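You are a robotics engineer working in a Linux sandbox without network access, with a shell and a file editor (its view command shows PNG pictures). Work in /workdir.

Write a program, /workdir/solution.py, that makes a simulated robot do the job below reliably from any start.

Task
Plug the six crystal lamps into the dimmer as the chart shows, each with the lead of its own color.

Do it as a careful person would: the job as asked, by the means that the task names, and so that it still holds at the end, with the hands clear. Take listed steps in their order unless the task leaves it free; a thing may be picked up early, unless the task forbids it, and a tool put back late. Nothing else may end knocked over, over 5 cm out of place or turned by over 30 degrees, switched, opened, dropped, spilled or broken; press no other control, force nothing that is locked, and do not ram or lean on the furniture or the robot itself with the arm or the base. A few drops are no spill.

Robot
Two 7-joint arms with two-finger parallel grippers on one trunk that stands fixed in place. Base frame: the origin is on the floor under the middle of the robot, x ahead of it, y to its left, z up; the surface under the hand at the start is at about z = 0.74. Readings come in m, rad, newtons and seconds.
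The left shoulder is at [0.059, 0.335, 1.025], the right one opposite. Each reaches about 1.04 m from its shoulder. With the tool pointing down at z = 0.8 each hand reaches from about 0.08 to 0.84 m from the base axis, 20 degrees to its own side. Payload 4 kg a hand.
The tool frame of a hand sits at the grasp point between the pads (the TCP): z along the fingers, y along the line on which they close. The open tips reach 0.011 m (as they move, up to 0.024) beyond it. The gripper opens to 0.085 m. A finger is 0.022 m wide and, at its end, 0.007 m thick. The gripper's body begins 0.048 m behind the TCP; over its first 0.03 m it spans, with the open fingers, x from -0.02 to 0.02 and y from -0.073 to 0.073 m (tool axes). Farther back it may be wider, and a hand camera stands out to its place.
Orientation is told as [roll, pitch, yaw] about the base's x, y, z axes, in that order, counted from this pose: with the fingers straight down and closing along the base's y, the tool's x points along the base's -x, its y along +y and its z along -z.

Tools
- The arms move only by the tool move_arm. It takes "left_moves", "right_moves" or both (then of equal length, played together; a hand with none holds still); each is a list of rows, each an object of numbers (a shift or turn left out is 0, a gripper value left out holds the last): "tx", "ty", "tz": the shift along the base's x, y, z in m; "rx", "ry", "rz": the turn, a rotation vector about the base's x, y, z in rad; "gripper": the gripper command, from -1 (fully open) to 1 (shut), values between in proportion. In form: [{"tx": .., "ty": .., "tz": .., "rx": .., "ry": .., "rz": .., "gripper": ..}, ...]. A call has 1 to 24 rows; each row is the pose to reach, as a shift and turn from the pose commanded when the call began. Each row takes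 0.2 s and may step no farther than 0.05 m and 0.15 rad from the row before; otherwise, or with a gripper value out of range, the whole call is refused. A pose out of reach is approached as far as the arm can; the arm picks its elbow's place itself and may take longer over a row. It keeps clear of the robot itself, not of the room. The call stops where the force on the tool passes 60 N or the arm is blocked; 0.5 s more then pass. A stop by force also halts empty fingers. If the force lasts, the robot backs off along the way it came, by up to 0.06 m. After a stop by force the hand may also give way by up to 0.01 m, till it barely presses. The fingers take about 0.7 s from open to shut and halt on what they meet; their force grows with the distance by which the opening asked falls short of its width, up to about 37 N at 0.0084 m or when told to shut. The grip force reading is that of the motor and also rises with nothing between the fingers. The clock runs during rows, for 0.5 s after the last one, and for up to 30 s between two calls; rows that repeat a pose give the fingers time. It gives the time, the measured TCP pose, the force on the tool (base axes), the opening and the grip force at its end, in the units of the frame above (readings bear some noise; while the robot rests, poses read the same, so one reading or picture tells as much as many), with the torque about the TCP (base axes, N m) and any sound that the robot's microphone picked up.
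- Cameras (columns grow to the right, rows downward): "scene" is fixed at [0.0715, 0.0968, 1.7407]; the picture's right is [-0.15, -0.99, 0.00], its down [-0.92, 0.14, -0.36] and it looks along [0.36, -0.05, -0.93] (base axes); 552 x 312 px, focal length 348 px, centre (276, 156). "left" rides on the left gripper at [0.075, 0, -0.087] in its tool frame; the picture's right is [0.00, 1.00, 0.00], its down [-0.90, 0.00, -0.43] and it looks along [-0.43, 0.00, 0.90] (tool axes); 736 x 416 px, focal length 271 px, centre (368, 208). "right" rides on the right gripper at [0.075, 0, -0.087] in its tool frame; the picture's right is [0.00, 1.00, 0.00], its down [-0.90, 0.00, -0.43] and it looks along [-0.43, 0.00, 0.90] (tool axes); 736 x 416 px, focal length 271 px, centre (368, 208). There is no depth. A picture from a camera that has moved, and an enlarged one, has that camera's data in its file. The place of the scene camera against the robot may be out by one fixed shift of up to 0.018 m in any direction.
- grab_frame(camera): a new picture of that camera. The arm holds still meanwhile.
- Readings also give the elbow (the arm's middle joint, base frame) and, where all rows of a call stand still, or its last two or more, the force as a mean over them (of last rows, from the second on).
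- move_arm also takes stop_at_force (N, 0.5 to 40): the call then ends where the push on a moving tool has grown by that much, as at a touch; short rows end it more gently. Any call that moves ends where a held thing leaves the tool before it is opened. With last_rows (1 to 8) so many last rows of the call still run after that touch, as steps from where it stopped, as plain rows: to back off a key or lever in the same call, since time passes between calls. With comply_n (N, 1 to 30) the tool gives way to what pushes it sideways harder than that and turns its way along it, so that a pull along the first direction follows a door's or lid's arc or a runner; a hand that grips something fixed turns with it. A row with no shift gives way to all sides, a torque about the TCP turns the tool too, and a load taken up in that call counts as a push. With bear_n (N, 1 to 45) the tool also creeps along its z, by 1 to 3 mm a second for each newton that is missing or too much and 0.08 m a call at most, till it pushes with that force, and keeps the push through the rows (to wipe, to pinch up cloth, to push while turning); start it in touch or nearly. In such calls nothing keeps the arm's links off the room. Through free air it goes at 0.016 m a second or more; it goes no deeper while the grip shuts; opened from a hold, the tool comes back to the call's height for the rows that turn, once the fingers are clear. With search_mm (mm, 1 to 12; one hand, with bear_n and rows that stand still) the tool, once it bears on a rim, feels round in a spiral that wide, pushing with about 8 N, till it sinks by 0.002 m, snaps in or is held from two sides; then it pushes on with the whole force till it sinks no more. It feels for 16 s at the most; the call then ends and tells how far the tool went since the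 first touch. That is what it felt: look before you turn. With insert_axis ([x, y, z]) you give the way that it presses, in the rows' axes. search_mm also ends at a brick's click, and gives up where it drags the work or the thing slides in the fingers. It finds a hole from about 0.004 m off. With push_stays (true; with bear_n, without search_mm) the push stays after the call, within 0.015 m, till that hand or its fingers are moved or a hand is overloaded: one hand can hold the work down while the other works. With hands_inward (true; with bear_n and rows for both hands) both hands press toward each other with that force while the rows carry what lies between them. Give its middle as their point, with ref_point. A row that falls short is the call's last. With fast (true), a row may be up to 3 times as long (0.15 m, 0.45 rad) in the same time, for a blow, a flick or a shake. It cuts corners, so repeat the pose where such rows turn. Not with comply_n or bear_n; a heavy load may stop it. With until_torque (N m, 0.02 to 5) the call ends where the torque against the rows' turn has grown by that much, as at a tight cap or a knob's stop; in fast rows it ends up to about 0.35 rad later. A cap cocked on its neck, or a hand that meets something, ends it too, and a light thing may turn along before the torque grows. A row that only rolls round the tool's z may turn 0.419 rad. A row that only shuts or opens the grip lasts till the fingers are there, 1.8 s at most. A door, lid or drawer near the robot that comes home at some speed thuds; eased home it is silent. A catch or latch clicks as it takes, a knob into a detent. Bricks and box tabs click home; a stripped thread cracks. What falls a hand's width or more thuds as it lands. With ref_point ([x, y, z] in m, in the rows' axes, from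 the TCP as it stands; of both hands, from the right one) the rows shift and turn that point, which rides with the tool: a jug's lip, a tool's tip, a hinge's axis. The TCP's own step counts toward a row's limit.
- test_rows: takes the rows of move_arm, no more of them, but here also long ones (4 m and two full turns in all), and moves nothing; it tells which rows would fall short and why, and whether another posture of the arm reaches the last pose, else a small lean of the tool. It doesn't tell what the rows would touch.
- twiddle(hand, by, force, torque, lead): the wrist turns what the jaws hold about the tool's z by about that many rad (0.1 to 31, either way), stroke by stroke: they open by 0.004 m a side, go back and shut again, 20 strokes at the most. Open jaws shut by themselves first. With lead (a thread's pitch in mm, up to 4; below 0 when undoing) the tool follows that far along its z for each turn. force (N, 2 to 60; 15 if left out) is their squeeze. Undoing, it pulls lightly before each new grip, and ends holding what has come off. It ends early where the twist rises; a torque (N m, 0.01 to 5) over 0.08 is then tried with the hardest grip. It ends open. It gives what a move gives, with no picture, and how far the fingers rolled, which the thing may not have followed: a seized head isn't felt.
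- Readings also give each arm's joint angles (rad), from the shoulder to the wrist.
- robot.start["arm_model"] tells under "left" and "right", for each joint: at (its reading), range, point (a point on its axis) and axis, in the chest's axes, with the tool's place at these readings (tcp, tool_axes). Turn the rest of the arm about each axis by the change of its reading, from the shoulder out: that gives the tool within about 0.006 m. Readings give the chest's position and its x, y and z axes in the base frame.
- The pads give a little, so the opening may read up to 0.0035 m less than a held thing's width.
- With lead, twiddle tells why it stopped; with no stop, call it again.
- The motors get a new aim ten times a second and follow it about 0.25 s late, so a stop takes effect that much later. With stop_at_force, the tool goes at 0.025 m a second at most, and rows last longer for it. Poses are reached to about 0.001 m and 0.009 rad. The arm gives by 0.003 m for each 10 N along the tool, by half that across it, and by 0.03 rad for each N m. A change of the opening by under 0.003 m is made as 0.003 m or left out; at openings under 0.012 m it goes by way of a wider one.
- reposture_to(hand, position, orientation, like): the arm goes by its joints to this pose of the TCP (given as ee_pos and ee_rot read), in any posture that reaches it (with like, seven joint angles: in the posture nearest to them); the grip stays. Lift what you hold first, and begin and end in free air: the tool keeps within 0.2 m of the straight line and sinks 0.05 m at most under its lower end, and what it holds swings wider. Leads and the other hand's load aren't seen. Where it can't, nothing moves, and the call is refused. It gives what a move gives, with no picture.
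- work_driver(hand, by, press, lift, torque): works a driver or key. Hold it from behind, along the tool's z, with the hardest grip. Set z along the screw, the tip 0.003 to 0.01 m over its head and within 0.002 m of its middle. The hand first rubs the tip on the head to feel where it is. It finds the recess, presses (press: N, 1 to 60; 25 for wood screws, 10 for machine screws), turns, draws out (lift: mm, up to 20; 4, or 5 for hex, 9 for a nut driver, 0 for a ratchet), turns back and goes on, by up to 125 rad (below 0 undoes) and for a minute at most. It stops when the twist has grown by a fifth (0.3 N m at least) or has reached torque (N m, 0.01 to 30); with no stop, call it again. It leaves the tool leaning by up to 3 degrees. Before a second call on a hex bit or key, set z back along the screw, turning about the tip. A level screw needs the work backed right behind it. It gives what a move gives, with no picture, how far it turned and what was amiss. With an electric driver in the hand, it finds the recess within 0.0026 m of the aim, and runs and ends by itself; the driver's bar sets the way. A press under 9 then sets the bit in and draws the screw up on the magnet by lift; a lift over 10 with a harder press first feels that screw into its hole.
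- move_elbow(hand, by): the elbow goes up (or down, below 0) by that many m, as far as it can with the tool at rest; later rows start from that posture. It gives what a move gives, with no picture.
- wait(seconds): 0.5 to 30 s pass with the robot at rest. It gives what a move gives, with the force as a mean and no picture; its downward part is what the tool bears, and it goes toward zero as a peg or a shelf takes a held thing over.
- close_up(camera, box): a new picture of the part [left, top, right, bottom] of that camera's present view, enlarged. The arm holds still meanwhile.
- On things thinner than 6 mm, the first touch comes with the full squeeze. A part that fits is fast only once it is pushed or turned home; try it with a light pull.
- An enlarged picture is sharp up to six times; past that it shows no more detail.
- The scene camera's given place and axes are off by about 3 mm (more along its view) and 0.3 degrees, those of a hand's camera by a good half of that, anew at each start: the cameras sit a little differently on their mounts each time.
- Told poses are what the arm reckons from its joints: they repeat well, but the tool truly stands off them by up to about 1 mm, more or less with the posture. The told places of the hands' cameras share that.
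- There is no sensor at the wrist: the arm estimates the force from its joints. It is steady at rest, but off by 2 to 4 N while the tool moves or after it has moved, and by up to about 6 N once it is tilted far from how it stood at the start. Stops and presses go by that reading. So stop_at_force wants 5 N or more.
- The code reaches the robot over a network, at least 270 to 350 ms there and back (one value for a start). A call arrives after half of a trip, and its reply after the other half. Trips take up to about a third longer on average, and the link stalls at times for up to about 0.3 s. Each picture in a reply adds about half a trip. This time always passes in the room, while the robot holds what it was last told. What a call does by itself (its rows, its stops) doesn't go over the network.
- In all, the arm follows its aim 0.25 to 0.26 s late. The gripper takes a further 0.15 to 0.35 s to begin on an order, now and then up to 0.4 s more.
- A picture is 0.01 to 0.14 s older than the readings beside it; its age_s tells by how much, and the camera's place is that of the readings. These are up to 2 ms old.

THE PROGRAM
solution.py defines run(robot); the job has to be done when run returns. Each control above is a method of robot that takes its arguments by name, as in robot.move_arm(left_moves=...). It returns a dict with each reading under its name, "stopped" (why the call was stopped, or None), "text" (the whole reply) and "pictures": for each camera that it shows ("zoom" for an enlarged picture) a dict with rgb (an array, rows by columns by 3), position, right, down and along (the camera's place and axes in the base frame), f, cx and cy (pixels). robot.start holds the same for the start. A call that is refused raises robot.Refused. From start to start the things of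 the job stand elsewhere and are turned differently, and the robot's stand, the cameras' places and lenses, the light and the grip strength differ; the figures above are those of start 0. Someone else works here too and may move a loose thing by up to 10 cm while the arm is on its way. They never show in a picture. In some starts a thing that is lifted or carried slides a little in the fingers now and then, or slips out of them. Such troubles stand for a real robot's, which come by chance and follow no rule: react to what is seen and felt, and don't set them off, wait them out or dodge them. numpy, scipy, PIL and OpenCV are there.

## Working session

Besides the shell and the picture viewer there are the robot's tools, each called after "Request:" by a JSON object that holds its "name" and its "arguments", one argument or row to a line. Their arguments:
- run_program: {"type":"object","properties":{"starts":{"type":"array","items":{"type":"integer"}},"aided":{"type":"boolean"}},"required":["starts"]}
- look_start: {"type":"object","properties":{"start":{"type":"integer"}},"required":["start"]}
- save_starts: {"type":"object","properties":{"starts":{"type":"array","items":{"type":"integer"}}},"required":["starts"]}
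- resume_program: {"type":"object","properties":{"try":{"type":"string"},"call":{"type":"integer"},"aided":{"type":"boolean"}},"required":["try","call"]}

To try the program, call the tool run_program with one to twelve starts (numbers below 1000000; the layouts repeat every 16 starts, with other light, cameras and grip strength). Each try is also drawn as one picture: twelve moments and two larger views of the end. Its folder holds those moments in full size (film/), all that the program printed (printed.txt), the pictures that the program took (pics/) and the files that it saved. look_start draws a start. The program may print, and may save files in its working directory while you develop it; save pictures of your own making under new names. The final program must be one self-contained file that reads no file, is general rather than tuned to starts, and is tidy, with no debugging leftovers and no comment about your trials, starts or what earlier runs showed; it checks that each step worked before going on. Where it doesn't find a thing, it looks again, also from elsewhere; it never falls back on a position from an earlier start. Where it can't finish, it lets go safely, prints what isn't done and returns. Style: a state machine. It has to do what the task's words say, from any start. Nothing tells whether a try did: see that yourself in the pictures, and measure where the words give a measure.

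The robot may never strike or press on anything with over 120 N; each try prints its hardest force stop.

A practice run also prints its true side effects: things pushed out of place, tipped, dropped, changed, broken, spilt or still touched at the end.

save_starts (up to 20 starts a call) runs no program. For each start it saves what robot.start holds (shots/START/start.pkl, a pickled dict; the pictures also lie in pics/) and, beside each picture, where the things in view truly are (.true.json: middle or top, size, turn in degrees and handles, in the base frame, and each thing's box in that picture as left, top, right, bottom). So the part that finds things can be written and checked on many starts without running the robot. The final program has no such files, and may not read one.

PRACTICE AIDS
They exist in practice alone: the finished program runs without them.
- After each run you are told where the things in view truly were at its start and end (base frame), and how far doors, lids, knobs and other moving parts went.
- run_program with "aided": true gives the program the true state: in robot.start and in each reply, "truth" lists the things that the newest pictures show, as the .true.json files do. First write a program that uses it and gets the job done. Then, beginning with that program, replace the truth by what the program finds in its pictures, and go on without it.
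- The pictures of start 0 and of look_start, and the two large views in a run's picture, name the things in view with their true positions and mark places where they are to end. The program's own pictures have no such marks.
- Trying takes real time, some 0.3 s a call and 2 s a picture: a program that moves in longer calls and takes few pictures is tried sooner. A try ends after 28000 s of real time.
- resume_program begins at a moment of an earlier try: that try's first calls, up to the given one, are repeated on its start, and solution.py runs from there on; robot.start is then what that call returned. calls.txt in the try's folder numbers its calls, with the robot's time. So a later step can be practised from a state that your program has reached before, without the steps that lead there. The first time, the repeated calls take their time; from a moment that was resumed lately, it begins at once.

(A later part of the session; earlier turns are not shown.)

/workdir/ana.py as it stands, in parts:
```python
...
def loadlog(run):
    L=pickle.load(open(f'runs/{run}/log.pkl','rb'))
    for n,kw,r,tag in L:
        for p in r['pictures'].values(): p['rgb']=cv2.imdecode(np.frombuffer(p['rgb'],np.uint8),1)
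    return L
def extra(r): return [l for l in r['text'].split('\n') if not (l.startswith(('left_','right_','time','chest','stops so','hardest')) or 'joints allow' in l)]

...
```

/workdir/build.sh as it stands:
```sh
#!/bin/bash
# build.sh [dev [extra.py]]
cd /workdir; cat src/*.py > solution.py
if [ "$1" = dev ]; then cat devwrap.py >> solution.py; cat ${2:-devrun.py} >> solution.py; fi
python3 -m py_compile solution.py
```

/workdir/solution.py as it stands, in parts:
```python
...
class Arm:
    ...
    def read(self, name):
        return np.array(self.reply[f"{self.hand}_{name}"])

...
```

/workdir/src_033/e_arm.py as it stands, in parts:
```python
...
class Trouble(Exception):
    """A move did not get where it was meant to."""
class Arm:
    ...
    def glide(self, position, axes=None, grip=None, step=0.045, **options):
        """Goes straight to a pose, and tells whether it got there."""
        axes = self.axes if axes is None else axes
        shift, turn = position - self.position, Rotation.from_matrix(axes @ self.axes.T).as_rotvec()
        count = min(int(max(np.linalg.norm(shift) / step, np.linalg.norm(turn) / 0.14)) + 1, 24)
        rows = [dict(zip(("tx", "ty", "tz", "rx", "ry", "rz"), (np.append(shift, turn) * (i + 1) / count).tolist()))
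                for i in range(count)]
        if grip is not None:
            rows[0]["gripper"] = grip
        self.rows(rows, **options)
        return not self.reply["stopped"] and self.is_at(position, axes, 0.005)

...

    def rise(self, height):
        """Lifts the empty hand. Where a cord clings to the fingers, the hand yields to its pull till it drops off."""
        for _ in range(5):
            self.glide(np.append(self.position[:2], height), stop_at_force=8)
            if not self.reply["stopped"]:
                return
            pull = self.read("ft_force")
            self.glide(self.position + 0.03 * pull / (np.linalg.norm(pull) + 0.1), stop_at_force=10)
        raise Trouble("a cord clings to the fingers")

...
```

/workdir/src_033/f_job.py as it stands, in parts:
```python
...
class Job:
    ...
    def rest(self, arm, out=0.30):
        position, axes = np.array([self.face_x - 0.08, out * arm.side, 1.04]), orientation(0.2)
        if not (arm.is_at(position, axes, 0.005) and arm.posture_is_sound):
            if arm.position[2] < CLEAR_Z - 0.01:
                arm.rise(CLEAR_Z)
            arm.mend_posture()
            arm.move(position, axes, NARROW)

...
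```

```bash
cd /workdir && cat src/b_rings.py src/c_survey.py src/d_plugs.py
```

```text
def ring_peaks(view, face_x, reach):
    """Matches of a socket's light ring on the plane x = face_x, within reach of its height: (match, point)."""
    step, half = 0.0008, 16
    radius = np.hypot(*np.mgrid[-half:half + 1, -half:half + 1]) * step
    template = cv2.GaussianBlur(((radius > 0.0038) & (radius < RING_RADIUS)).astype(np.float32), (0, 0), 1.0)
    margin = half + int(reach / step)
    corner = np.array([face_x, -0.6, SOCKET_Z - margin * step])
    image, valid = view.rectify(corner, Y * step, Z * step, (1500, 2 * margin + 1))
    match = cv2.matchTemplate(image[..., 2].copy(), template, cv2.TM_CCOEFF_NORMED)
    whole = cv2.erode(valid.astype(np.uint8), np.ones(template.shape, np.uint8))[half:-half, half:-half]
    match[whole == 0] = 0
    rows, columns = np.nonzero((match > 0.7) & (match == cv2.dilate(match, np.ones((21, 21), np.uint8))))
    return [(match[r, c], corner + ((c + half) * Y + (r + half) * Z) * step) for r, c in zip(rows, columns)]


def face_distance(view):
    """How far ahead the row of sockets stands, or None."""
    distances = np.arange(0.40, 0.72, 0.003)
    scores = [sum(match - 0.65 for match, _ in ring_peaks(view, x, 0.001)) for x in distances]
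    return distances[np.argmax(scores)] if max(scores) > 0.5 else None


def ring_pixel(view, point):
    """Where the middle of the ring near that point lies in the picture, from its outer edge; None if it is covered."""
    blue = view.rgb[..., 2].astype(np.float32)
    angles = np.linspace(0, 2 * np.pi, 48, endpoint=False)
    radii = np.arange(0.0065, 0.0135, 0.0001)
    spokes = np.outer(np.cos(angles), Y) + np.outer(np.sin(angles), Z)
    basis = np.column_stack([np.ones_like(angles), spokes[:, 1:]])
    for _ in range(3):
        uv = view.project(point + radii[None, :, None] * spokes[:, None])
        profile = map_coordinates(blue, [uv[..., 1], uv[..., 0]], order=1, mode="nearest")
        fall = -np.gradient(cv2.GaussianBlur(profile, (15, 1), 3), axis=1)
        weight = np.clip(fall - 0.5 * fall.max(axis=1, keepdims=True), 1e-9, None)
        edge = weight @ radii / weight.sum(axis=1)
        circle = np.linalg.lstsq(basis, edge, rcond=None)[0]
        point = point + circle[1] * Y + circle[2] * Z
    return view.project(point) if np.std(edge - basis @ circle) < 0.0004 else None


def ring_groups(pictures, face_x, errors, reach):
    """The rings that each camera sees within that reach to its sides, grouped by socket: (y, hand, picture, pixel)."""
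    sightings = []
    for hand, picture in pictures:
        view = View(picture, errors[hand])
        for match, point in ring_peaks(view, face_x, 0.015):
            pixel = ring_pixel(view, point) if match > 0.85 and abs(point[1] - view.origin[1]) < reach else None
            if pixel is not None:
                sightings.append((point[1], hand, picture, pixel))
    groups = []
    for sighting in sorted(sightings, key=lambda sighting: -sighting[0]):
        if not groups or groups[-1][-1][0] - sighting[0] > 0.012:
            groups.append([])
        groups[-1].append(sighting)
    return groups


def locate_sockets(pictures, face_x):
    """From pictures of the row, given as (hand, picture): its sockets from left to right, and both arms' errors.

    These errors misplace far rings most, so the fit begins with the near ones. It gives None where it fails.
    """
    def unpack(values):
        x, slant, z = values[26:29]
        return np.array([[x + slant * y, y, z] for y in values[29:]]), dict(zip(HANDS, values[:26].reshape(2, 13)))

    def misses(values, groups):
        sockets, errors = unpack(values)
        views = {id(picture): View(picture, errors[hand]) for hand, picture in pictures}
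        pixels = [views[id(picture)].project(socket) - pixel
                  for socket, group in zip(sockets, groups) for _, _, picture, pixel in group]
        expected = [60 * values[:26], [200 * values[27]], np.full(12, 800 * (values[28] - SOCKET_Z))]
        return np.concatenate([np.ravel(pixels), *expected])

    values = np.concatenate([NO_ERRORS, NO_ERRORS, [face_x, 0, SOCKET_Z]])
    for reach in (0.08, 0.16, 0.4):
        groups = ring_groups(pictures, values[26], unpack(values)[1], reach)
        guess = np.concatenate([values[:29], [np.median([sighting[0] for sighting in group]) for group in groups]])
        fit = least_squares(misses, guess, x_scale=0.001, loss="soft_l1", f_scale=0.4, args=(groups,), max_nfev=25)
        values = fit.x
    return unpack(values) if len(groups) == 2 * len(COLOURS) and np.median(np.abs(fit.fun)) < 0.4 else None


def split_row(sockets):
    """The dimmer's ports are the closest run of sockets. The others belong to the lamps."""
    count = len(COLOURS)
    first = min(range(len(sockets) - count + 1), key=lambda i: sockets[i, 1] - sockets[i + count - 1, 1])
    return sockets[first:first + count], np.concatenate([sockets[:first], sockets[first + count:]])


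def tint(rgb):
    """Colours, given as parts of white, as two log ratios of hue and a lightly weighted brightness."""
    red, green, blue = np.moveaxis(np.log(np.asarray(rgb) + 0.08), -1, 0)
    return np.stack([red - green, blue - green, 0.2 * (red + green + blue)], axis=-1)


def pair_up(cost, margin):
    """The cheapest pairing of rows with columns, or None unless every other is dearer by the margin."""
    rows, columns = linear_sum_assignment(cost)
    for row, column in zip(rows, columns):
        barred = cost.copy()
        barred[row, column] = 1e6
        if barred[linear_sum_assignment(barred)].sum() < cost[rows, columns].sum() + margin:
            return None
    return columns


def name_colours(samples):
    """The names of six sampled colours, each name used once; None if that isn't clear."""
    cost = np.linalg.norm(tint(samples)[:, None] - tint(PALETTE)[None], axis=-1)
    order = pair_up(cost, 0.2)
    return None if order is None else [COLOURS[i] for i in order]


def deepest_colour(image, white):
    """The colour of the most colourful fifth of an image, as parts of white."""
    pixels = image.reshape(-1, 3) / np.maximum(white, 1)
    return np.median(pixels[np.argsort(np.ptp(pixels, axis=1))[-len(pixels) // 5:]], axis=0)


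def lamp_colours(views, lamps):
    """Each lamp's colour, from the label above its socket against the socket's light ring."""
    samples = []
    for socket in lamps:
        seen = []
        for view in views:
            if view.clear_of_fingers(socket + np.array([[0, -0.02, 0.028], [0, 0.02, 0.028], [0, 0, -0.01]])).all():
                label, _ = view.rectify(socket + [0, -0.02, 0.0155], Y * 0.0005, Z * 0.0005, (81, 28))
                ring, _ = view.rectify(socket + [0, -0.002, 0.006], Y * 0.001, Z * 0.001, (5, 3))
                seen.append(deepest_colour(label, np.median(ring, axis=(0, 1))))
        if not seen:
            return None
        samples.append(np.median(seen, axis=0))
    return name_colours(samples)


def glyph(grey):
    """The light digit in an upright grey image, brought to a standard place, size and slant; None if there is none."""
    low, high = np.percentile(grey, [15, 97])
    level = np.clip((grey - low) / max(high - low, 1.0), 0, 1)
    count, labels, stats, _ = cv2.connectedComponentsWithStats((level > 0.5).astype(np.uint8))
    if count < 2:
        return None
    largest = labels == 1 + np.argmax(stats[1:, cv2.CC_STAT_AREA])
    level = (level * cv2.dilate(largest.astype(np.uint8), np.ones((5, 5), np.uint8))).astype(np.float32)
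    moments = cv2.moments(level)
    middle = np.array([moments["m10"], moments["m01"]]) / moments["m00"]
    spread = np.array([[moments["mu20"], moments["mu11"]], [moments["mu11"], moments["mu02"]]]) / moments["m00"]
    scale = np.linalg.cholesky(spread[::-1, ::-1] + 0.1 * np.eye(2))[::-1, ::-1] / 7
    shape = cv2.warpAffine(level, np.column_stack([scale, middle - scale @ [16, 16]]), (33, 33),
                           flags=cv2.INTER_LINEAR | cv2.WARP_INVERSE_MAP)
    shape = cv2.GaussianBlur(shape, (0, 0), 1.2).ravel()
    return (shape - shape.mean()) / np.linalg.norm(shape - shape.mean())


def port_digits(view, ports):
    """The digit that is printed above each port."""
    step = 0.0004
    return [glyph(view.rectify(port + [0, 0.013, 0.0355], -Y * step, -Z * step, (65, 58))[0].mean(axis=2))
            for port in ports]


def chart_badges(rgb):
    """The chart's column of dark number badges, each as its middle and its half sides (right and down)."""
    bright = cv2.GaussianBlur(rgb.max(axis=2), (0, 0), 0.6)
    for part, gap in itertools.product((0.5, 0.42, 0.58, 0.35, 0.65), (19, 25, 13)):
        dark = (bright < part * np.percentile(bright, 95)).astype(np.uint8)
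        solid = cv2.morphologyEx(dark, cv2.MORPH_OPEN, np.ones((4, 4), np.uint8))
        solid = cv2.morphologyEx(solid, cv2.MORPH_CLOSE, np.ones((1, gap), np.uint8))
        solid = cv2.morphologyEx(solid, cv2.MORPH_OPEN, np.ones((3, 11), np.uint8))
        badges = []
        for outline in cv2.findContours(solid, cv2.RETR_LIST, cv2.CHAIN_APPROX_NONE)[0]:
            area = cv2.contourArea(cv2.convexHull(outline))
            if not 300 < area < 6000:
                continue
            corners = cv2.boxPoints(cv2.minAreaRect(outline))
            right, down = sorted(np.diff(corners[:3], axis=0) / 2, key=lambda half: -abs(half[0]))
            wide, high = np.linalg.norm(right), np.linalg.norm(down)
            if area > 3.2 * wide * high and 1.0 < wide / high < 2.0 and cv2.contourArea(outline) > 0.7 * area:
                badges.append((corners.mean(axis=0), right * np.sign(right[0]), down * np.sign(down[1])))
        for middle, right, down in badges:
            column = [badge for badge in badges if abs(np.linalg.norm(badge[1]) / np.linalg.norm(right) - 1) < 0.25
                      and abs((badge[0] - middle) @ right) < 2 * right @ right]
            if len(column) == len(COLOURS):
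                return column
    return []


def read_chart(view, digits):
    """For each colour, the index of the port whose digit the chart shows beside that colour's bar; or None."""
    upright = np.ascontiguousarray(view.rgb[::-1, ::-1])
    badges = chart_badges(upright)
    if not badges or any(digit is None for digit in digits):
        return None

    def cut(badge, across, down):
        middle, right, below = badge
        grid = (middle + across[None, :, None] * right + down[:, None, None] * below).astype(np.float32)
        return cv2.remap(upright, grid[..., 0], grid[..., 1], cv2.INTER_LINEAR).astype(np.float32)

    shown, bars = [], []
    for badge in badges:
        shown.append(glyph(cut(badge, np.linspace(-0.7, 0.7, 52), np.linspace(-0.85, 0.85, 48)).mean(axis=2)))
        beside = cut(badge, np.linspace(-3.0, -1.4, 12), np.linspace(-0.9, 0.9, 30)).reshape(-1, 3)
        bars.append(deepest_colour(beside, np.percentile(beside, 75, axis=0)))
    if any(digit is None for digit in shown):
        return None
    colours, ports = name_colours(bars), pair_up(1 - np.array(shown) @ np.array(digits).T, 0.08)
    return None if colours is None or ports is None else dict(zip(colours, ports))


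Plug = namedtuple("Plug", "misfit colour centre yaw")

# A plug's body, boot and the start of its cord, each as a box: how far ahead its middle lies, and its half sides.
BODY_HALF = np.array([0.013, 0.0065, 0.0065])
PLUG_PARTS = ((0.0, BODY_HALF), (-0.018, np.array([0.005, 0.003, 0.003])),
              (-0.027, np.array([0.005, 0.0018, 0.0018])))
BARREL_LENGTH = 0.010
PLUG_REACH = 0.023
CORD_LENGTH = 0.38
LYING_Z = TABLE_Z + BODY_HALF[2]
HOME = -BODY_HALF[0] * X
# How things look against the wood of the table (see shade): lit, in glare, in shadow, and blurred with the wood.
SHADES = {
    "purple": ((0.2, 1.1, -0.08), (0.08, 0.8, -0.02), (0.02, 0.6, 0.0), (0.2, 0.75, -0.5), (0.08, 0.45, -0.12)),
    "yellow": ((0.0, -1.1, 0.0), (-0.1, -0.5, 0.05), (0.05, -1.3, -0.3), (0.0, -0.4, -0.05)),
    "green": ((-0.9, -0.08, -0.1), (-0.7, -0.28, -0.55), (-0.4, -0.04, -0.05)),
    "pink": ((0.35, 0.5, 0.15), (0.12, 0.45, 0.15), (-0.03, 0.4, 0.12), (0.3, 0.45, -0.05), (0.52, 0.32, -0.33),
             (0.15, 0.25, 0.07)),
    "blue": ((-0.38, 0.75, -0.08), (-0.5, 0.9, -0.3), (-0.45, 0.75, -0.55), (-0.25, 0.45, -0.15)),
    "white": ((-0.16, 0.3, 0.3), (-0.17, 0.27, 0.12), (-0.1, 0.2, 0.14)),
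    "metal": ((-0.15, 0.28, -0.12), (-0.15, 0.28, -0.35), (-0.15, 0.3, -0.7), (-0.1, 0.2, -1.1)),
    "wood": ((0.0, 0.0, 0.12), (0.0, 0.0, -0.03), (0.0, 0.0, -0.2), (0.03, -0.05, -0.45), (0.1, -0.1, -0.8)),
}


def shade(rgb):
    """Picture colours as two log ratios of hue and half the log brightness."""
    red, green, blue = np.moveaxis(np.log(rgb.astype(np.float32) + 8), -1, 0)
    return np.stack([red - green, blue - green, (red + green + blue) / 6], axis=-1)


def weighted_blur(image, weight, sigma):
    total = cv2.GaussianBlur(weight, (0, 0), sigma)[..., None]
    return cv2.GaussianBlur(image * weight[..., None], (0, 0), sigma) / (total + 0.01)


def box_gap(origin, rays, half):
    """How far each ray from that origin passes outside a box around zero; below zero where it hits the box."""
    size = np.abs(rays)
    reach = np.roll(half, 1) * np.roll(size, -1, axis=1) + np.roll(half, -1) * np.roll(size, 1, axis=1)
    return ((np.abs(np.cross(origin, rays)) - reach) / np.sqrt(1.000001 - size ** 2)).max(axis=1)


def plug_axes(yaw):
    return Rotation.from_euler("z", yaw).as_matrix()


def patch(centre, yaw, along, across, step=0.001):
    """A level grid of points. It spans the two ranges along and across that heading, counted from the centre."""
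    ahead, aside = np.meshgrid(np.arange(*along, step), np.arange(*across, step), indexing="ij")
    return centre + ahead[..., None] * heading(yaw) + aside[..., None] * heading(yaw + np.pi / 2)


def distinct(plugs, known=()):
    """Those plugs, the best fit first, less each that would lie in the place of a better one or of a known one."""
    kept = []
    for plug in sorted(plugs, key=lambda plug: plug.misfit):
        if all(np.linalg.norm(plug.centre - other.centre) > 0.012 for other in (*kept, *known)):
            kept.append(plug)
    return kept


class LeadView(View):
    """A view in which every pixel knows the lead colour that it is nearest to, and how strongly it shows it."""

    def __init__(self, picture, errors, face_x):
        super().__init__(picture, errors)
        self.face_x = face_x
        self.directions = self.rays()
        depth = (TABLE_Z - self.origin[2]) / np.minimum(self.directions[..., 2], -1e-3)
        spots = self.origin + depth[..., None] * self.directions
        table = (spots[..., 0] > 0.2) & (spots[..., 0] < face_x) & (np.abs(spots[..., 1]) < 0.5)
        table &= self.clear_of_fingers(spots)
        seen = shade(cv2.GaussianBlur(self.rgb, (0, 0), 0.6))
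        seen -= np.median(seen[table] if table.any() else seen.reshape(-1, 3), axis=0)
        bare = table & (np.linalg.norm(seen[..., :2], axis=2) < 0.12)
        seen -= cv2.resize(weighted_blur(seen[::4, ::4], bare[::4, ::4].astype(np.float32), 5), bare.shape[::-1])
        core = weighted_blur(seen, 1e5 * np.square(np.square(seen[..., :2]).sum(axis=2)), 1.0)
        kinds = np.array([i for i, shades in enumerate(SHADES.values()) for _ in shades])
        known = np.concatenate(list(SHADES.values())).astype(np.float32)
        self.label = kinds[np.argmax(core @ known.T - 0.5 * np.square(known).sum(axis=1), axis=2)]
        part = (seen * core)[..., :2].sum(axis=2) / (np.square(core[..., :2]).sum(axis=2) + 1e-6)
        self.strength = np.clip(2 * part - 0.6, 0, 1) * (self.label < len(COLOURS))

    def share(self, colour):
        """How much of each pixel is of that colour, and how much of another lead's."""
        own = self.label == COLOURS.index(colour)
        return self.strength * own, self.strength * ~own

    def sample(self, image, points):
        uv = self.project(points)
        return map_coordinates(image, [uv[..., 1], uv[..., 0]], order=1)

    def outline(self, colour, centre):
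        """A function that compares a plug's outline, at a pose near that centre, with the picture.

        It gives the miss of each pixel and a misfit for the whole, which is near 0.1 for a plug that is there.
        """
        own, other = self.share(colour)
        offset = centre - self.origin
        distance = np.linalg.norm(offset)
        near = self.directions @ (offset / distance) > np.cos(0.034 / distance)
        rays, own, open_to_view = self.directions[near], own[near], 1 - other[near]
        softness = max(0.0005, 0.6 * distance / self.f)

        def compare(position, axes):
            origin, local = (self.origin - position) @ axes, rays @ axes
            gap = np.min([box_gap(origin - ahead * X, local, half) for ahead, half in PLUG_PARTS], axis=0)
            model = 0.5 - 0.5 * np.tanh(gap / (2 * softness))
            weight = open_to_view * (gap < 0.004)
            visible = model @ weight
            misfit = np.square(model - own) @ weight / visible if visible > 0.3 * model.sum() else 1.0
            return (model - own) * open_to_view, misfit
        return compare

    def plugged_misfit(self, colour, socket):
        """How badly a plug of that colour suits the picture in that socket, however deep it sits."""
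        compare = self.outline(colour, socket + HOME)
        fits = [compare(socket + HOME + depth * X, plug_axes(0.0)) for depth in np.arange(-0.008, 0.003, 0.001)]
        return min(fits, key=lambda fit: np.square(fit[0]).sum())[1]

    def plugs(self, colour):
        """The plugs of that colour that seem to lie on the table, the best fit first."""
        step = 0.0015
        grid = patch(LYING_Z * Z, 0.0, (0.24, self.face_x - 0.006), (-0.6, 0.55), step)
        thick = cv2.GaussianBlur(self.sample(self.share(colour)[0], grid), (0, 0), 0.005 / step)
        peaks = (thick > 0.42) & (thick == cv2.dilate(thick, np.ones((11, 11), np.uint8)))
        found = [plug for centre in grid[peaks][np.argsort(-thick[peaks])[:8]]
                 if self.shows(centre + 0.022 * np.array([X, Y, -X, -Y])).all() for plug in self.fits(colour, centre)]
        return distinct([plug for plug in found if plug.misfit < 0.4])

    def fits(self, colour, centre):
        """The plugs that suit a blob. A near blob that one plug suits badly may be two, so its sides are tried too."""
        compare = self.outline(colour, centre)

        def misses(pose):
            return compare(np.array([pose[0], pose[1], LYING_Z]), plug_axes(pose[2]))[0]

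        def fit_from(place):
            rough = min(np.arange(12) * np.pi / 12, key=lambda yaw: np.square(misses([*place[:2], yaw])).sum())
            x, y, yaw = min((least_squares(misses, [*place[:2], yaw], x_scale=[0.001, 0.001, 0.07], max_nfev=12)
                             for yaw in (rough, rough - np.pi)), key=lambda fit: fit.cost).x
            place = np.array([x, y, LYING_Z])
            return Plug(compare(place, plug_axes(yaw))[1], colour, place, wrap(yaw))

        middle = fit_from(centre)
        sides = range(12) if 0.2 < middle.misfit < 0.7 and np.linalg.norm(centre - self.origin) < 0.3 else ()
        return [middle] + [fit_from(centre + (0.006, 0.01)[side % 2] * heading(side * np.pi / 6)) for side in sides]


class Surroundings:
    """What a view shows around one lying plug: the run of its cord, and everything else that is in the way."""

    def __init__(self, view, plug, plugged_colours):
        self.view, self.plug = view, plug
        self.own, other = view.share(plug.colour)
        self.cord = self.trace_cord(other)
        axes = plug_axes(plug.yaw)
        origin, rays = (view.origin - plug.centre) @ axes, view.directions.reshape(-1, 3) @ axes
        itself = (box_gap(origin, rays, BODY_HALF + [0.011, 0.002, 0.002]) < 0).reshape(other.shape).astype(np.uint8)
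        barrel = (box_gap(origin - 0.019 * X, rays, np.array([0.006, 0.004, 0.003])) < 0).reshape(other.shape)
        for point, _ in self.cord:
            radius = 0.005 * view.f / np.linalg.norm(point - view.origin)
            cv2.circle(itself, tuple(view.project(point).round().astype(int).tolist()), int(radius) + 1, 1, -1)
        glint = barrel & (view.label == COLOURS.index("white"))
        self.obstacles = (other + self.own * (1 - itself)) * ~glint
        width = int(0.0085 * view.f / np.linalg.norm(origin)) + 1
        self.bodies = cv2.morphologyEx(self.obstacles.astype(np.float32), cv2.MORPH_OPEN,
                                       cv2.getStructuringElement(cv2.MORPH_ELLIPSE, (width, width)))
        self.hanging = self.obstacles * np.isin(view.label, [COLOURS.index(colour) for colour in plugged_colours])

    def trace_cord(self, other, step=0.004):
        """Points along the cord from the boot on, each with the heading that leads from there to the plug."""
        point, yaw = self.plug.centre - PLUG_REACH * heading(self.plug.yaw), self.plug.yaw
        image = self.own + 0.4 * other
        cord = []
        for _ in range(40):
            turns = np.linspace(-0.8, 0.8, 33)
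            ways = [[heading(yaw + part * turn) for part in (1.0, 1.3, 1.6)] for turn in turns]
            found = self.view.sample(image, point - step * np.cumsum(ways, axis=1)).mean(axis=1)
            weights = np.exp(12 * (found - 0.3 * turns ** 2))
            if found.max() < 0.3:
                break
            yaw += turns @ weights / weights.sum()
            point = point - step * heading(yaw)
            point[2] = max(point[2] - 0.0004, TABLE_Z + 0.002)
            cord.append((point, yaw))
        return cord

    def taken(self, centre, yaw, along, across):
        """How many square millimetres of that patch are taken up by what lies there, and by what may hang over it.

        Other plugs count many times over, for the fingers can't pass over them as they can over a cord.
        """
        grid = patch(centre * [1, 1, 0] + TABLE_Z * Z, yaw, along, across)
        top = np.clip(0.040 - 0.25 * (self.view.face_x - grid[..., :1]), 0.010, 0.028)
        hanging = [self.view.sample(self.hanging, grid + height * Z).sum() for height in (0.003, 0.6 * top, top)]
        lying = self.view.sample(self.obstacles, grid + 0.004 * Z) + 8 * self.view.sample(self.bodies, grid + 0.008 * Z)
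        return lying.sum(), max(hanging)

    def covered(self, along):
        """Whether a cord lies over that stretch of the plug."""
        grid = patch(self.plug.centre + BODY_HALF[2] * Z, self.plug.yaw, along, (-0.004, 0.0045))
        return self.view.sample(self.obstacles, grid).sum() > 8


def cord_run(first, last):
    """The curve that a cord is likely to take between two plugs, each given as its centre and heading."""
    part = np.linspace(0, 1, 25)[:, None]
    start, end = (centre - PLUG_REACH * heading(yaw) for centre, yaw in (first, last))
    chord = start + (end - start) * part ** 2 * (3 - 2 * part)
    swing = 3 * part * (1 - part) * ((1 - part) * heading(first[1]) + part * heading(last[1]))
    return min((chord - size * swing for size in np.arange(0.02, 0.3, 0.02)),
               key=lambda curve: abs(np.linalg.norm(np.diff(curve, axis=0), axis=1).sum() - CORD_LENGTH))


def other_end(end):
    return end[0], "lamp" if end[1] == "port" else "port"


def order_costs(loose, sockets, done):
    """For each loose plug, how much the plugs get buried under cords if it goes first and the rest at their best."""
    lying = {end: (plug.centre, wrap(2 * plug.yaw) / 2) for end, plug in loose.items()}
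    home = {end: (socket + HOME, 0.0) for end, socket in sockets.items()}

    @functools.cache
    def burial(end, plugged, both):
        """How far the cord from that plugged end lies over this loose plug, or fences it off from its socket."""
        far = (home if both else lying).get(other_end(plugged))
        if far is None:
            return 0.0
        curve = cord_run(home[plugged], far)[:15 if end == other_end(plugged) else None]
        centre, span = lying[end][0], sorted(curve[[0, -1], 1])
        inside = both and cv2.pointPolygonTest(curve[:, :2].astype(np.float32), centre[:2].tolist(), False) > 0
        fenced = inside * (0.3 if span[0] < sockets[end][1] < span[1] else 0.7)
        return fenced + np.exp(-np.square((curve - centre)[:, :2] / 0.035).sum(axis=1)).max()

    def step(end, left):
        plugged = done | (set(lying) - left)
        cost = sum(burial(end, other, other_end(other) in plugged) for other in plugged
                   if other[1] == "lamp" or other_end(other) not in plugged)
        if other_end(end) in left:
            target, twin = sockets[end], lying[other_end(end)][0]
            crosses = (lying[end][0][1] - twin[1]) * (target[1] - twin[1]) < 0
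            cost += 0.5 * crosses + 2 * max(np.linalg.norm(target - twin) - 0.2, 0)
        return cost + best(left - {end})

    @functools.cache
    def best(left):
        return min((step(end, left) for end in left), default=0.0)

    return {end: step(end, frozenset(lying)) for end in lying}
```

```bash
cd /workdir && cat ev.py | head -40; sed -n 1,30p runs/033_start148/calls.txt | cut -c1-260; echo; sed -n 1,36p runs/033_start145/calls.txt | cut -c1-260
```

```text
import sys
from ana import *
np.set_printoptions(precision=3,suppress=True,linewidth=200)
L=loadlog(sys.argv[1]); a,b=int(sys.argv[2]),int(sys.argv[3]); col=sys.argv[4] if len(sys.argv)>4 else None
for i in range(a-1,b):
    n,kw,r,tag=L[i]; h='left' if 'left_moves' in kw or kw.get('camera')=='left' or kw.get('hand')=='left' else 'right'
    s=f"{i+1} {tag} {n[:4]} {h[0]}"
    if h+'_ee_pos' in r: s+=f" {np.array(r[h+'_ee_pos'])} {np.round(r[h+'_ee_rot'],2)} F{np.round(r[h+'_ft_force']).astype(int)} g{r[h+'_finger_gap']*1000:.1f} {r['stopped'] or ''} {r.get('heard') or ''} "+' '.join(x[:110] for x in extra(r) if 'reach' in x or 'short' in x or 'lean' in x)
    if col and 'truth' in r: s+=' '+' '.join(f"{np.round(np.array(t['centre'])*1000,1)}y{t['yaw']+90:.0f}t{t.get('tilt',0):.0f}" for t in r['truth'] if t['name']==col+' plug')
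    print(s)
1 2.0 s move_arm
2 4.9 s move_arm
3 6.0 s move_arm
4 11.7 s reposture_to
5 13.8 s move_arm
6 15.4 s move_arm
7 16.8 s reposture_to
8 18.7 s move_arm
9 21.8 s move_arm
10 22.1 s grab_frame
11 24.6 s move_arm
12 25.1 s grab_frame
13 27.1 s move_arm
14 27.4 s grab_frame
15 29.4 s move_arm
16 29.8 s grab_frame
17 32.7 s move_arm
18 33.1 s grab_frame
19 35.0 s move_arm
20 35.4 s grab_frame
21 37.7 s move_arm
22 38.0 s grab_frame
23 43.4 s move_arm
24 45.2 s move_arm
25 47.5 s move_arm
26 47.9 s grab_frame
27 50.5 s move_arm
28 50.9 s grab_frame
29 53.6 s move_arm
30 54.0 s grab_frame

1 1.9 s move_arm
2 8.2 s reposture_to
3 10.4 s move_arm
4 12.5 s move_arm
5 14.3 s reposture_to
6 16.1 s move_arm
7 19.0 s move_arm
8 19.4 s grab_frame
9 22.2 s move_arm
10 22.6 s grab_frame
11 25.3 s move_arm
12 25.8 s grab_frame
13 27.6 s move_arm
14 28.1 s grab_frame
15 30.8 s move_arm
16 31.2 s grab_frame
17 33.8 s move_arm
18 34.2 s grab_frame
19 36.0 s move_arm
20 36.4 s grab_frame
21 41.2 s move_arm
22 43.1 s move_arm
23 44.6 s move_arm
24 61.0 s reposture_to
25 62.3 s move_arm
26 65.2 s move_arm
27 65.6 s grab_frame
28 68.5 s move_arm
29 68.9 s grab_frame
30 72.2 s move_arm
31 72.6 s grab_frame
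32 75.2 s move_arm
33 75.7 s grab_frame
34 78.4 s move_arm
35 78.8 s grab_frame
36 81.2 s move_arm
```

```bash
cd /workdir && cat devwrap.py; grep -l "found no way" -r runs/*/trace.pkl 2>/dev/null
```

```text
# ---------------- development only ----------------
import pickle as _pk, time as _tm, traceback as _tb
class _Log:
    def __init__(s,robot):
        s._r=robot; s.start=robot.start; s.Refused=robot.Refused; s.log=[]; s.truth=robot.start.get('truth'); s.tag=None; s.n=0
    def __getattr__(s,name):
        def call(**kw):
            r=getattr(s._r,name)(**kw); s.n+=1
            q={k:v for k,v in r.items() if k!='pictures'}
            q['pictures']={c:{k:(v if k!='rgb' else cv2.imencode('.png',v)[1].tobytes()) for k,v in p.items()} for c,p in r.get('pictures',{}).items()}
            s.truth=r.get('truth',s.truth); s.log.append((name,kw,q,s.tag)); return r
        return call
    def save(s): _pk.dump(s.log,open('log.pkl','wb'))
_STATES='find_row measure_row read_plan look search approach plan_grip grasp tow rake carry insert seat lay_down check firm recover finish'.split()
def _traced(robot,job,trace):
    _pm=LeadView.plugged_misfit; job.fits={}
    def pm(view,colour,socket):
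        m=_pm(view,colour,socket); e=[e for e,s in job.sockets.items() if s is socket][0]; job.fits={**job.fits,e:(round(float(m),2),0)}; return m
    LeadView.plugged_misfit=pm
    def wrap_state(name,f):
        def g():
            robot.tag=name; n0=robot.n; err=None; nxt=None
            try:
                nxt=f(); return nxt
            except Trouble as e:
                err=str(e); raise
            finally:
                trace.append(dict(state=name,n0=n0,n1=robot.n,err=err,end=job.end,plug=job.plug and tuple(job.plug),hand=job.arm and job.arm.hand,grip=job.grip and tuple(job.grip),
                  hold=job.hold,done=set(job.done),fits=getattr(job,'fits',None),attempts=Counter(job.attempts),F=job.face_x,mid=job.middle_y,sockets=job.sockets,mounts={h:a.errors for h,a in job.arms.items()}))
        return g
    for name in _STATES:
        if hasattr(job,name): setattr(job,name,wrap_state(name,getattr(job,name)))
runs/033_start145/trace.pkl
runs/033_start148/trace.pkl
```

```bash
cd /workdir && cat > t_post.py <<'EOF'
import sys
from ana import *
np.set_printoptions(precision=2,suppress=True,linewidth=200)
L=loadlog(sys.argv[1]); a,b=int(sys.argv[2]),int(sys.argv[3])
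for i in range(a-1,b):
    n,kw,r,tag=L[i]
    if n=='grab_frame': continue
    h='left' if 'left_moves' in kw or kw.get('hand')=='left' else 'right'
    print(i+1,tag,n[:6],h[0],np.array(r[h+'_ee_pos']),np.array(r[h+'_ee_rot']),'q',np.array(r[h+'_joint angles']),'el',np.array(r[h+'_elbow']),r['stopped'] or '',' '.join(x[:150] for x in extra(r)))
EOF
python3 t_post.py runs/033_start148 1 10; echo; python3 t_post.py runs/033_start145 1 28
```

```text
Traceback (most recent call last):
  File "/workdir/t_post.py", line 4, in <module>
    L=loadlog(sys.argv[1]); a,b=int(sys.argv[2]),int(sys.argv[3])
  File "/workdir/ana.py", line 23, in loadlog
    L=pickle.load(open(f'runs/{run}/log.pkl','rb'))
                  ~~~~^^^^^^^^^^^^^^^^^^^^^^^^^^^^
FileNotFoundError: [Errno 2] No such file or directory: 'runs/runs/033_start148/log.pkl'
Traceback (most recent call last):
  File "/workdir/t_post.py", line 4, in <module>
    L=loadlog(sys.argv[1]); a,b=int(sys.argv[2]),int(sys.argv[3])
  File "/workdir/ana.py", line 23, in loadlog
    L=pickle.load(open(f'runs/{run}/log.pkl','rb'))
                  ~~~~^^^^^^^^^^^^^^^^^^^^^^^^^^^^
FileNotFoundError: [Errno 2] No such file or directory: 'runs/runs/033_start145/log.pkl'
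```

```bash
cd /workdir && python3 t_post.py 033_start148 1 10; echo; python3 t_post.py 033_start145 1 28
```

```text
1 find_row move_a l [0.42 0.2  0.92] [ 0.   -0.45  0.  ] q [ 0.32  0.15 -0.22  2.3   0.73  0.39  1.97] el [0.12 0.31 1.44]  
2 find_row move_a l [0.42 0.2  0.96] [ 0.   -0.45  0.  ] q [ 0.11  0.07 -0.43  2.22  0.53  0.52  2.19] el [0.09 0.33 1.45]  
3 find_row move_a l [0.42 0.2  0.92] [ 0.   -0.45  0.  ] q [ 0.3   0.16 -0.24  2.3   0.74  0.39  1.96] el [0.12 0.32 1.44]  
4 find_row repost l [0.42 0.2  0.92] [-0.   -0.45  0.  ] q [ 1.67  0.42  1.51  2.34  2.31 -0.43  0.44] el [0.05 0.15 1.41]  
5 find_row move_a l [0.42 0.36 1.04] [-0.   0.2  0. ] q [ 0.75  0.51  1.3   1.58  2.76 -1.61  0.57] el [0.22 0.19 1.39]  
6 find_row move_a r [ 0.42 -0.3   1.06] [0.  0.1 0. ] q [-0.69  0.37 -1.07  1.57  0.29  1.49  2.73] el [ 0.17 -0.43  1.42]  
7 find_row repost r [ 0.42 -0.3   1.06] [-0.   0.1  0. ] q [-0.73  0.42 -1.18  1.56  0.34  1.51  2.67] el [ 0.18 -0.45  1.41]  
8 find_row move_a r [ 0.42 -0.36  1.04] [0.  0.2 0. ] q [-0.8   0.52 -1.15  1.53  0.4   1.59  2.76] el [ 0.2  -0.48  1.39]  
9 find_row move_a r [0.41 0.   0.95] [ 0.  -0.6 -0. ] q [ 0.51  0.47 -0.79  1.95  1.17  1.    1.18] el [ 0.23 -0.24  1.4 ]  

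1 find_row move_a l [0.42 0.2  0.92] [ 0.   -0.45 -0.  ] q [ 0.07  0.18 -0.52  2.29  0.84  0.43  1.86] el [0.13 0.33 1.44]  
2 find_row repost l [0.42 0.2  0.92] [-0.   -0.45  0.  ] q [ 1.67  0.42  1.51  2.34  2.33 -0.44  0.43] el [0.05 0.15 1.41]  
3 find_row move_a l [0.42 0.36 1.04] [ 0.   0.2 -0. ] q [ 0.76  0.5   1.3   1.58  2.76 -1.6   0.58] el [0.22 0.19 1.39]  
4 find_row move_a r [ 0.42 -0.3   1.06] [0.  0.1 0. ] q [-0.76  0.46 -1.26  1.56  0.39  1.53  2.62] el [ 0.18 -0.46  1.41]  
5 find_row repost r [ 0.42 -0.3   1.06] [0.  0.1 0. ] q [-0.77  0.46 -1.26  1.56  0.39  1.53  2.62] el [ 0.18 -0.46  1.41]  
6 find_row move_a r [ 0.42 -0.36  1.04] [-0.   0.2  0. ] q [-0.81  0.55 -1.22  1.53  0.44  1.6   2.72] el [ 0.2  -0.49  1.39]  
7 find_row move_a r [0.41 0.   0.95] [ 0.01 -0.6  -0.01] q [ 0.49  0.48 -0.81  1.95  1.18  1.01  1.17] el [ 0.23 -0.25  1.4 ]  
9 measure_row move_a r [ 0.38 -0.21  0.95] [ 0.   -0.6   0.01] q [-0.07 -0.04 -0.73  2.47  1.03  0.39  1.57] el [ 0.04 -0.34  1.45]  
11 measure_row move_a r [ 0.42 -0.09  0.83] [-0.   -0.65  0.  ] q [ 0.48  0.68 -0.66  2.33  1.78  0.93  0.53] el [ 0.29 -0.22  1.35]  
13 measure_row move_a r [ 0.43 -0.18  0.85] [ 0.  -0.5 -0.5] q [ 0.26  0.55 -0.65  2.21  1.28  0.85  0.74] el [ 0.27 -0.28  1.38]  
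15 measure_row move_a r [ 0.43 -0.25  0.86] [-0.01 -0.45  0.51] q [-0.37  0.35 -0.54  2.42  2.04  0.01  1.51] el [ 0.19 -0.39  1.42]  
17 measure_row move_a r [ 0.4  -0.36  0.93] [ 0.   -0.45 -0.01] q [ 0.14 -0.02  0.28  2.44  2.93 -0.28  0.33] el [ 0.05 -0.34  1.45]  
19 measure_row move_a r [ 0.46 -0.38  0.87] [ 0.   -0.29  0.  ] q [ 0.02  0.32  0.23  2.23  2.75 -0.34  0.54] el [ 0.19 -0.33  1.42]  
21 measure_row move_a r [ 0.46 -0.38  0.96] [ 0.  -0.3  0. ] q [ 0.17  0.13  0.37  2.08  2.97 -0.66  0.32] el [ 0.12 -0.33  1.44]  
22 measure_row move_a r [ 0.42 -0.3   1.06] [-0.   0.1 -0. ] q [ 0.45  0.21  0.47  1.6   3.05 -1.46  0.03] el [ 0.15 -0.29  1.43]  
23 find_row move_a r [ 0.42 -0.3   1.06] [0.   0.09 0.01] q [ 0.45  0.2   0.46  1.6   3.05 -1.45  0.04] el [ 0.14 -0.3   1.44]  
24 find_row repost r [ 0.42 -0.3   1.06] [ 0.    0.1  -0.01] q [-0.78  0.49 -1.31  1.56  0.41  1.55  2.58] el [ 0.19 -0.47  1.4 ]  
25 find_row move_a r [ 0.42 -0.36  1.04] [0.  0.2 0. ] q [-0.85  0.57 -1.28  1.55  0.46  1.61  2.69] el [ 0.2  -0.5   1.38]  
26 find_row move_a r [0.41 0.   0.95] [-0.01 -0.59  0.  ] q [ 0.48  0.49 -0.84  1.94  1.18  1.03  1.18] el [ 0.24 -0.25  1.4 ]  
28 measure_row move_a r [ 0.38 -0.21  0.95] [ 0.01 -0.6  -0.01] q [-0.1  -0.04 -0.75  2.47  1.03  0.38  1.57] el [ 0.04 -0.34  1.45]  
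```

```bash
cd /workdir && ./build.sh && wc -l solution.py && awk 'length>120 {print FILENAME": "FNR}' solution.py; (python3 -m pyflakes solution.py 2>&1 || true) | head; grep -nE "truth|open\(|pickle|start [0-9]|trial|debug|TODO|print\(" solution.py; python3 - <<'EOF'
import ast,re
src=open('/workdir/solution.py').read(); t=ast.parse(src)
names=set()
for n in ast.walk(t):
    if isinstance(n,(ast.FunctionDef,ast.ClassDef)): names.add(n.name)
    if isinstance(n,ast.Name) and isinstance(n.ctx,ast.Store): names.add(n.id)
    if isinstance(n,ast.Attribute) and isinstance(n.ctx,ast.Store): names.add(n.attr)
    if isinstance(n,ast.arg): names.add(n.arg)
    if isinstance(n,ast.alias): names.add((n.asname or n.name).split('.')[0])
print('used once:',[n for n in sorted(names) if len(re.findall(r'\b'+re.escape(n)+r'\b',src))<2])
# unused arguments / locals per function
for f in ast.walk(t):
    if isinstance(f,ast.FunctionDef):
        loads={n.id for n in ast.walk(f) if isinstance(n,ast.Name) and isinstance(n.ctx,ast.Load)}
        st={n.id for n in ast.walk(f) if isinstance(n,ast.Name) and isinstance(n.ctx,ast.Store)}|{a.arg for a in f.args.args}
        un=[s for s in st-loads if s not in('_','self')]
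        if un: print(f.name,un)
EOF
grep -n "tolerance" solution.py; md5sum solution.py
```

```text
1191 solution.py
python3.13: No module named pyflakes
1185:            print("Nothing is plugged in: the sockets or the chart could not be made out.")
1187:            print(f"Not done: the {colour} lead isn't in its {place}.")
used once: []
643:    def is_at(self, position, axes, tolerance):
645:        return np.linalg.norm(position - self.position) < tolerance and turn < 12 * tolerance
647:    def move(self, position, axes=None, grip=None, tolerance=0.005, **options):
654:            if self.is_at(position, axes, tolerance):
8897c73e3019e67931a92c81896d4da7  solution.py
```

```bash
cd /workdir && python3 - <<'EOF'
p='src/e_arm.py'; s=open(p).read()
old=s[s.index('        return not self.reply["stopped"] and self.is_at(position, axes, 0.005)'):s.index('    def rise(self, height):')]
new='''        return not self.reply["stopped"] and self.is_at(position, axes)

    def is_at(self, position, axes):
        turn = Rotation.from_matrix(axes @ self.axes.T).magnitude()
        return np.linalg.norm(position - self.position) < 0.005 and turn < 0.06

    def move(self, position, axes=None, grip=None, **options):
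        """Goes to a pose in free air."""
        axes = self.axes if axes is None else axes
        for _ in range(3):
            if self.glide(position, axes, grip, **options):
                return
            if self.reply["stopped"]:
                raise Trouble(f"the {self.hand} arm was stopped")
        self.posture_is_sound = False
        raise Trouble(f"the {self.hand} arm can't reach {np.round(position, 2)}")

'''
open(p,'w').write(s.replace(old,new))
p='src/f_job.py'; s=open(p).read()
assert s.count('arm.is_at(position, axes, 0.005)')==1
open(p,'w').write(s.replace('arm.is_at(position, axes, 0.005)','arm.is_at(position, axes)'))
EOF
./build.sh && grep -n "is_at\|tolerance" solution.py && python3 -c "import solution; print('ok')" && diff -r src src_033; md5sum solution.py; cp solution.py final_a.py
```

```text
641:        return not self.reply["stopped"] and self.is_at(position, axes)
643:    def is_at(self, position, axes):
754:        if not (arm.is_at(position, axes) and arm.posture_is_sound):
ok
diff -r src/e_arm.py src_033/e_arm.py
93c93
<         return not self.reply["stopped"] and self.is_at(position, axes)
---
>         return not self.reply["stopped"] and self.is_at(position, axes, 0.005)
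95c95
<     def is_at(self, position, axes):
---
>     def is_at(self, position, axes, tolerance):
97c97
<         return np.linalg.norm(position - self.position) < 0.005 and turn < 0.06
---
>         return np.linalg.norm(position - self.position) < tolerance and turn < 12 * tolerance
99c99
<     def move(self, position, axes=None, grip=None, **options):
---
>     def move(self, position, axes=None, grip=None, tolerance=0.005, **options):
103,104c103
<             if self.glide(position, axes, grip, **options):
<                 return
---
>             self.glide(position, axes, grip, **options)
107,108c106,110
<         self.posture_is_sound = False
<         raise Trouble(f"the {self.hand} arm can't reach {np.round(position, 2)}")
---
>             if self.is_at(position, axes, tolerance):
>                 return
>         if not self.is_at(position, axes, 0.005):
>             self.posture_is_sound = False
>             raise Trouble(f"the {self.hand} arm can't reach {np.round(position, 2)}")
diff -r src/f_job.py src_033/f_job.py
67c67
<         if not (arm.is_at(position, axes) and arm.posture_is_sound):
---
>         if not (arm.is_at(position, axes, 0.005) and arm.posture_is_sound):
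c17f12abb3134ac674d211154ba02ecf  solution.py
```

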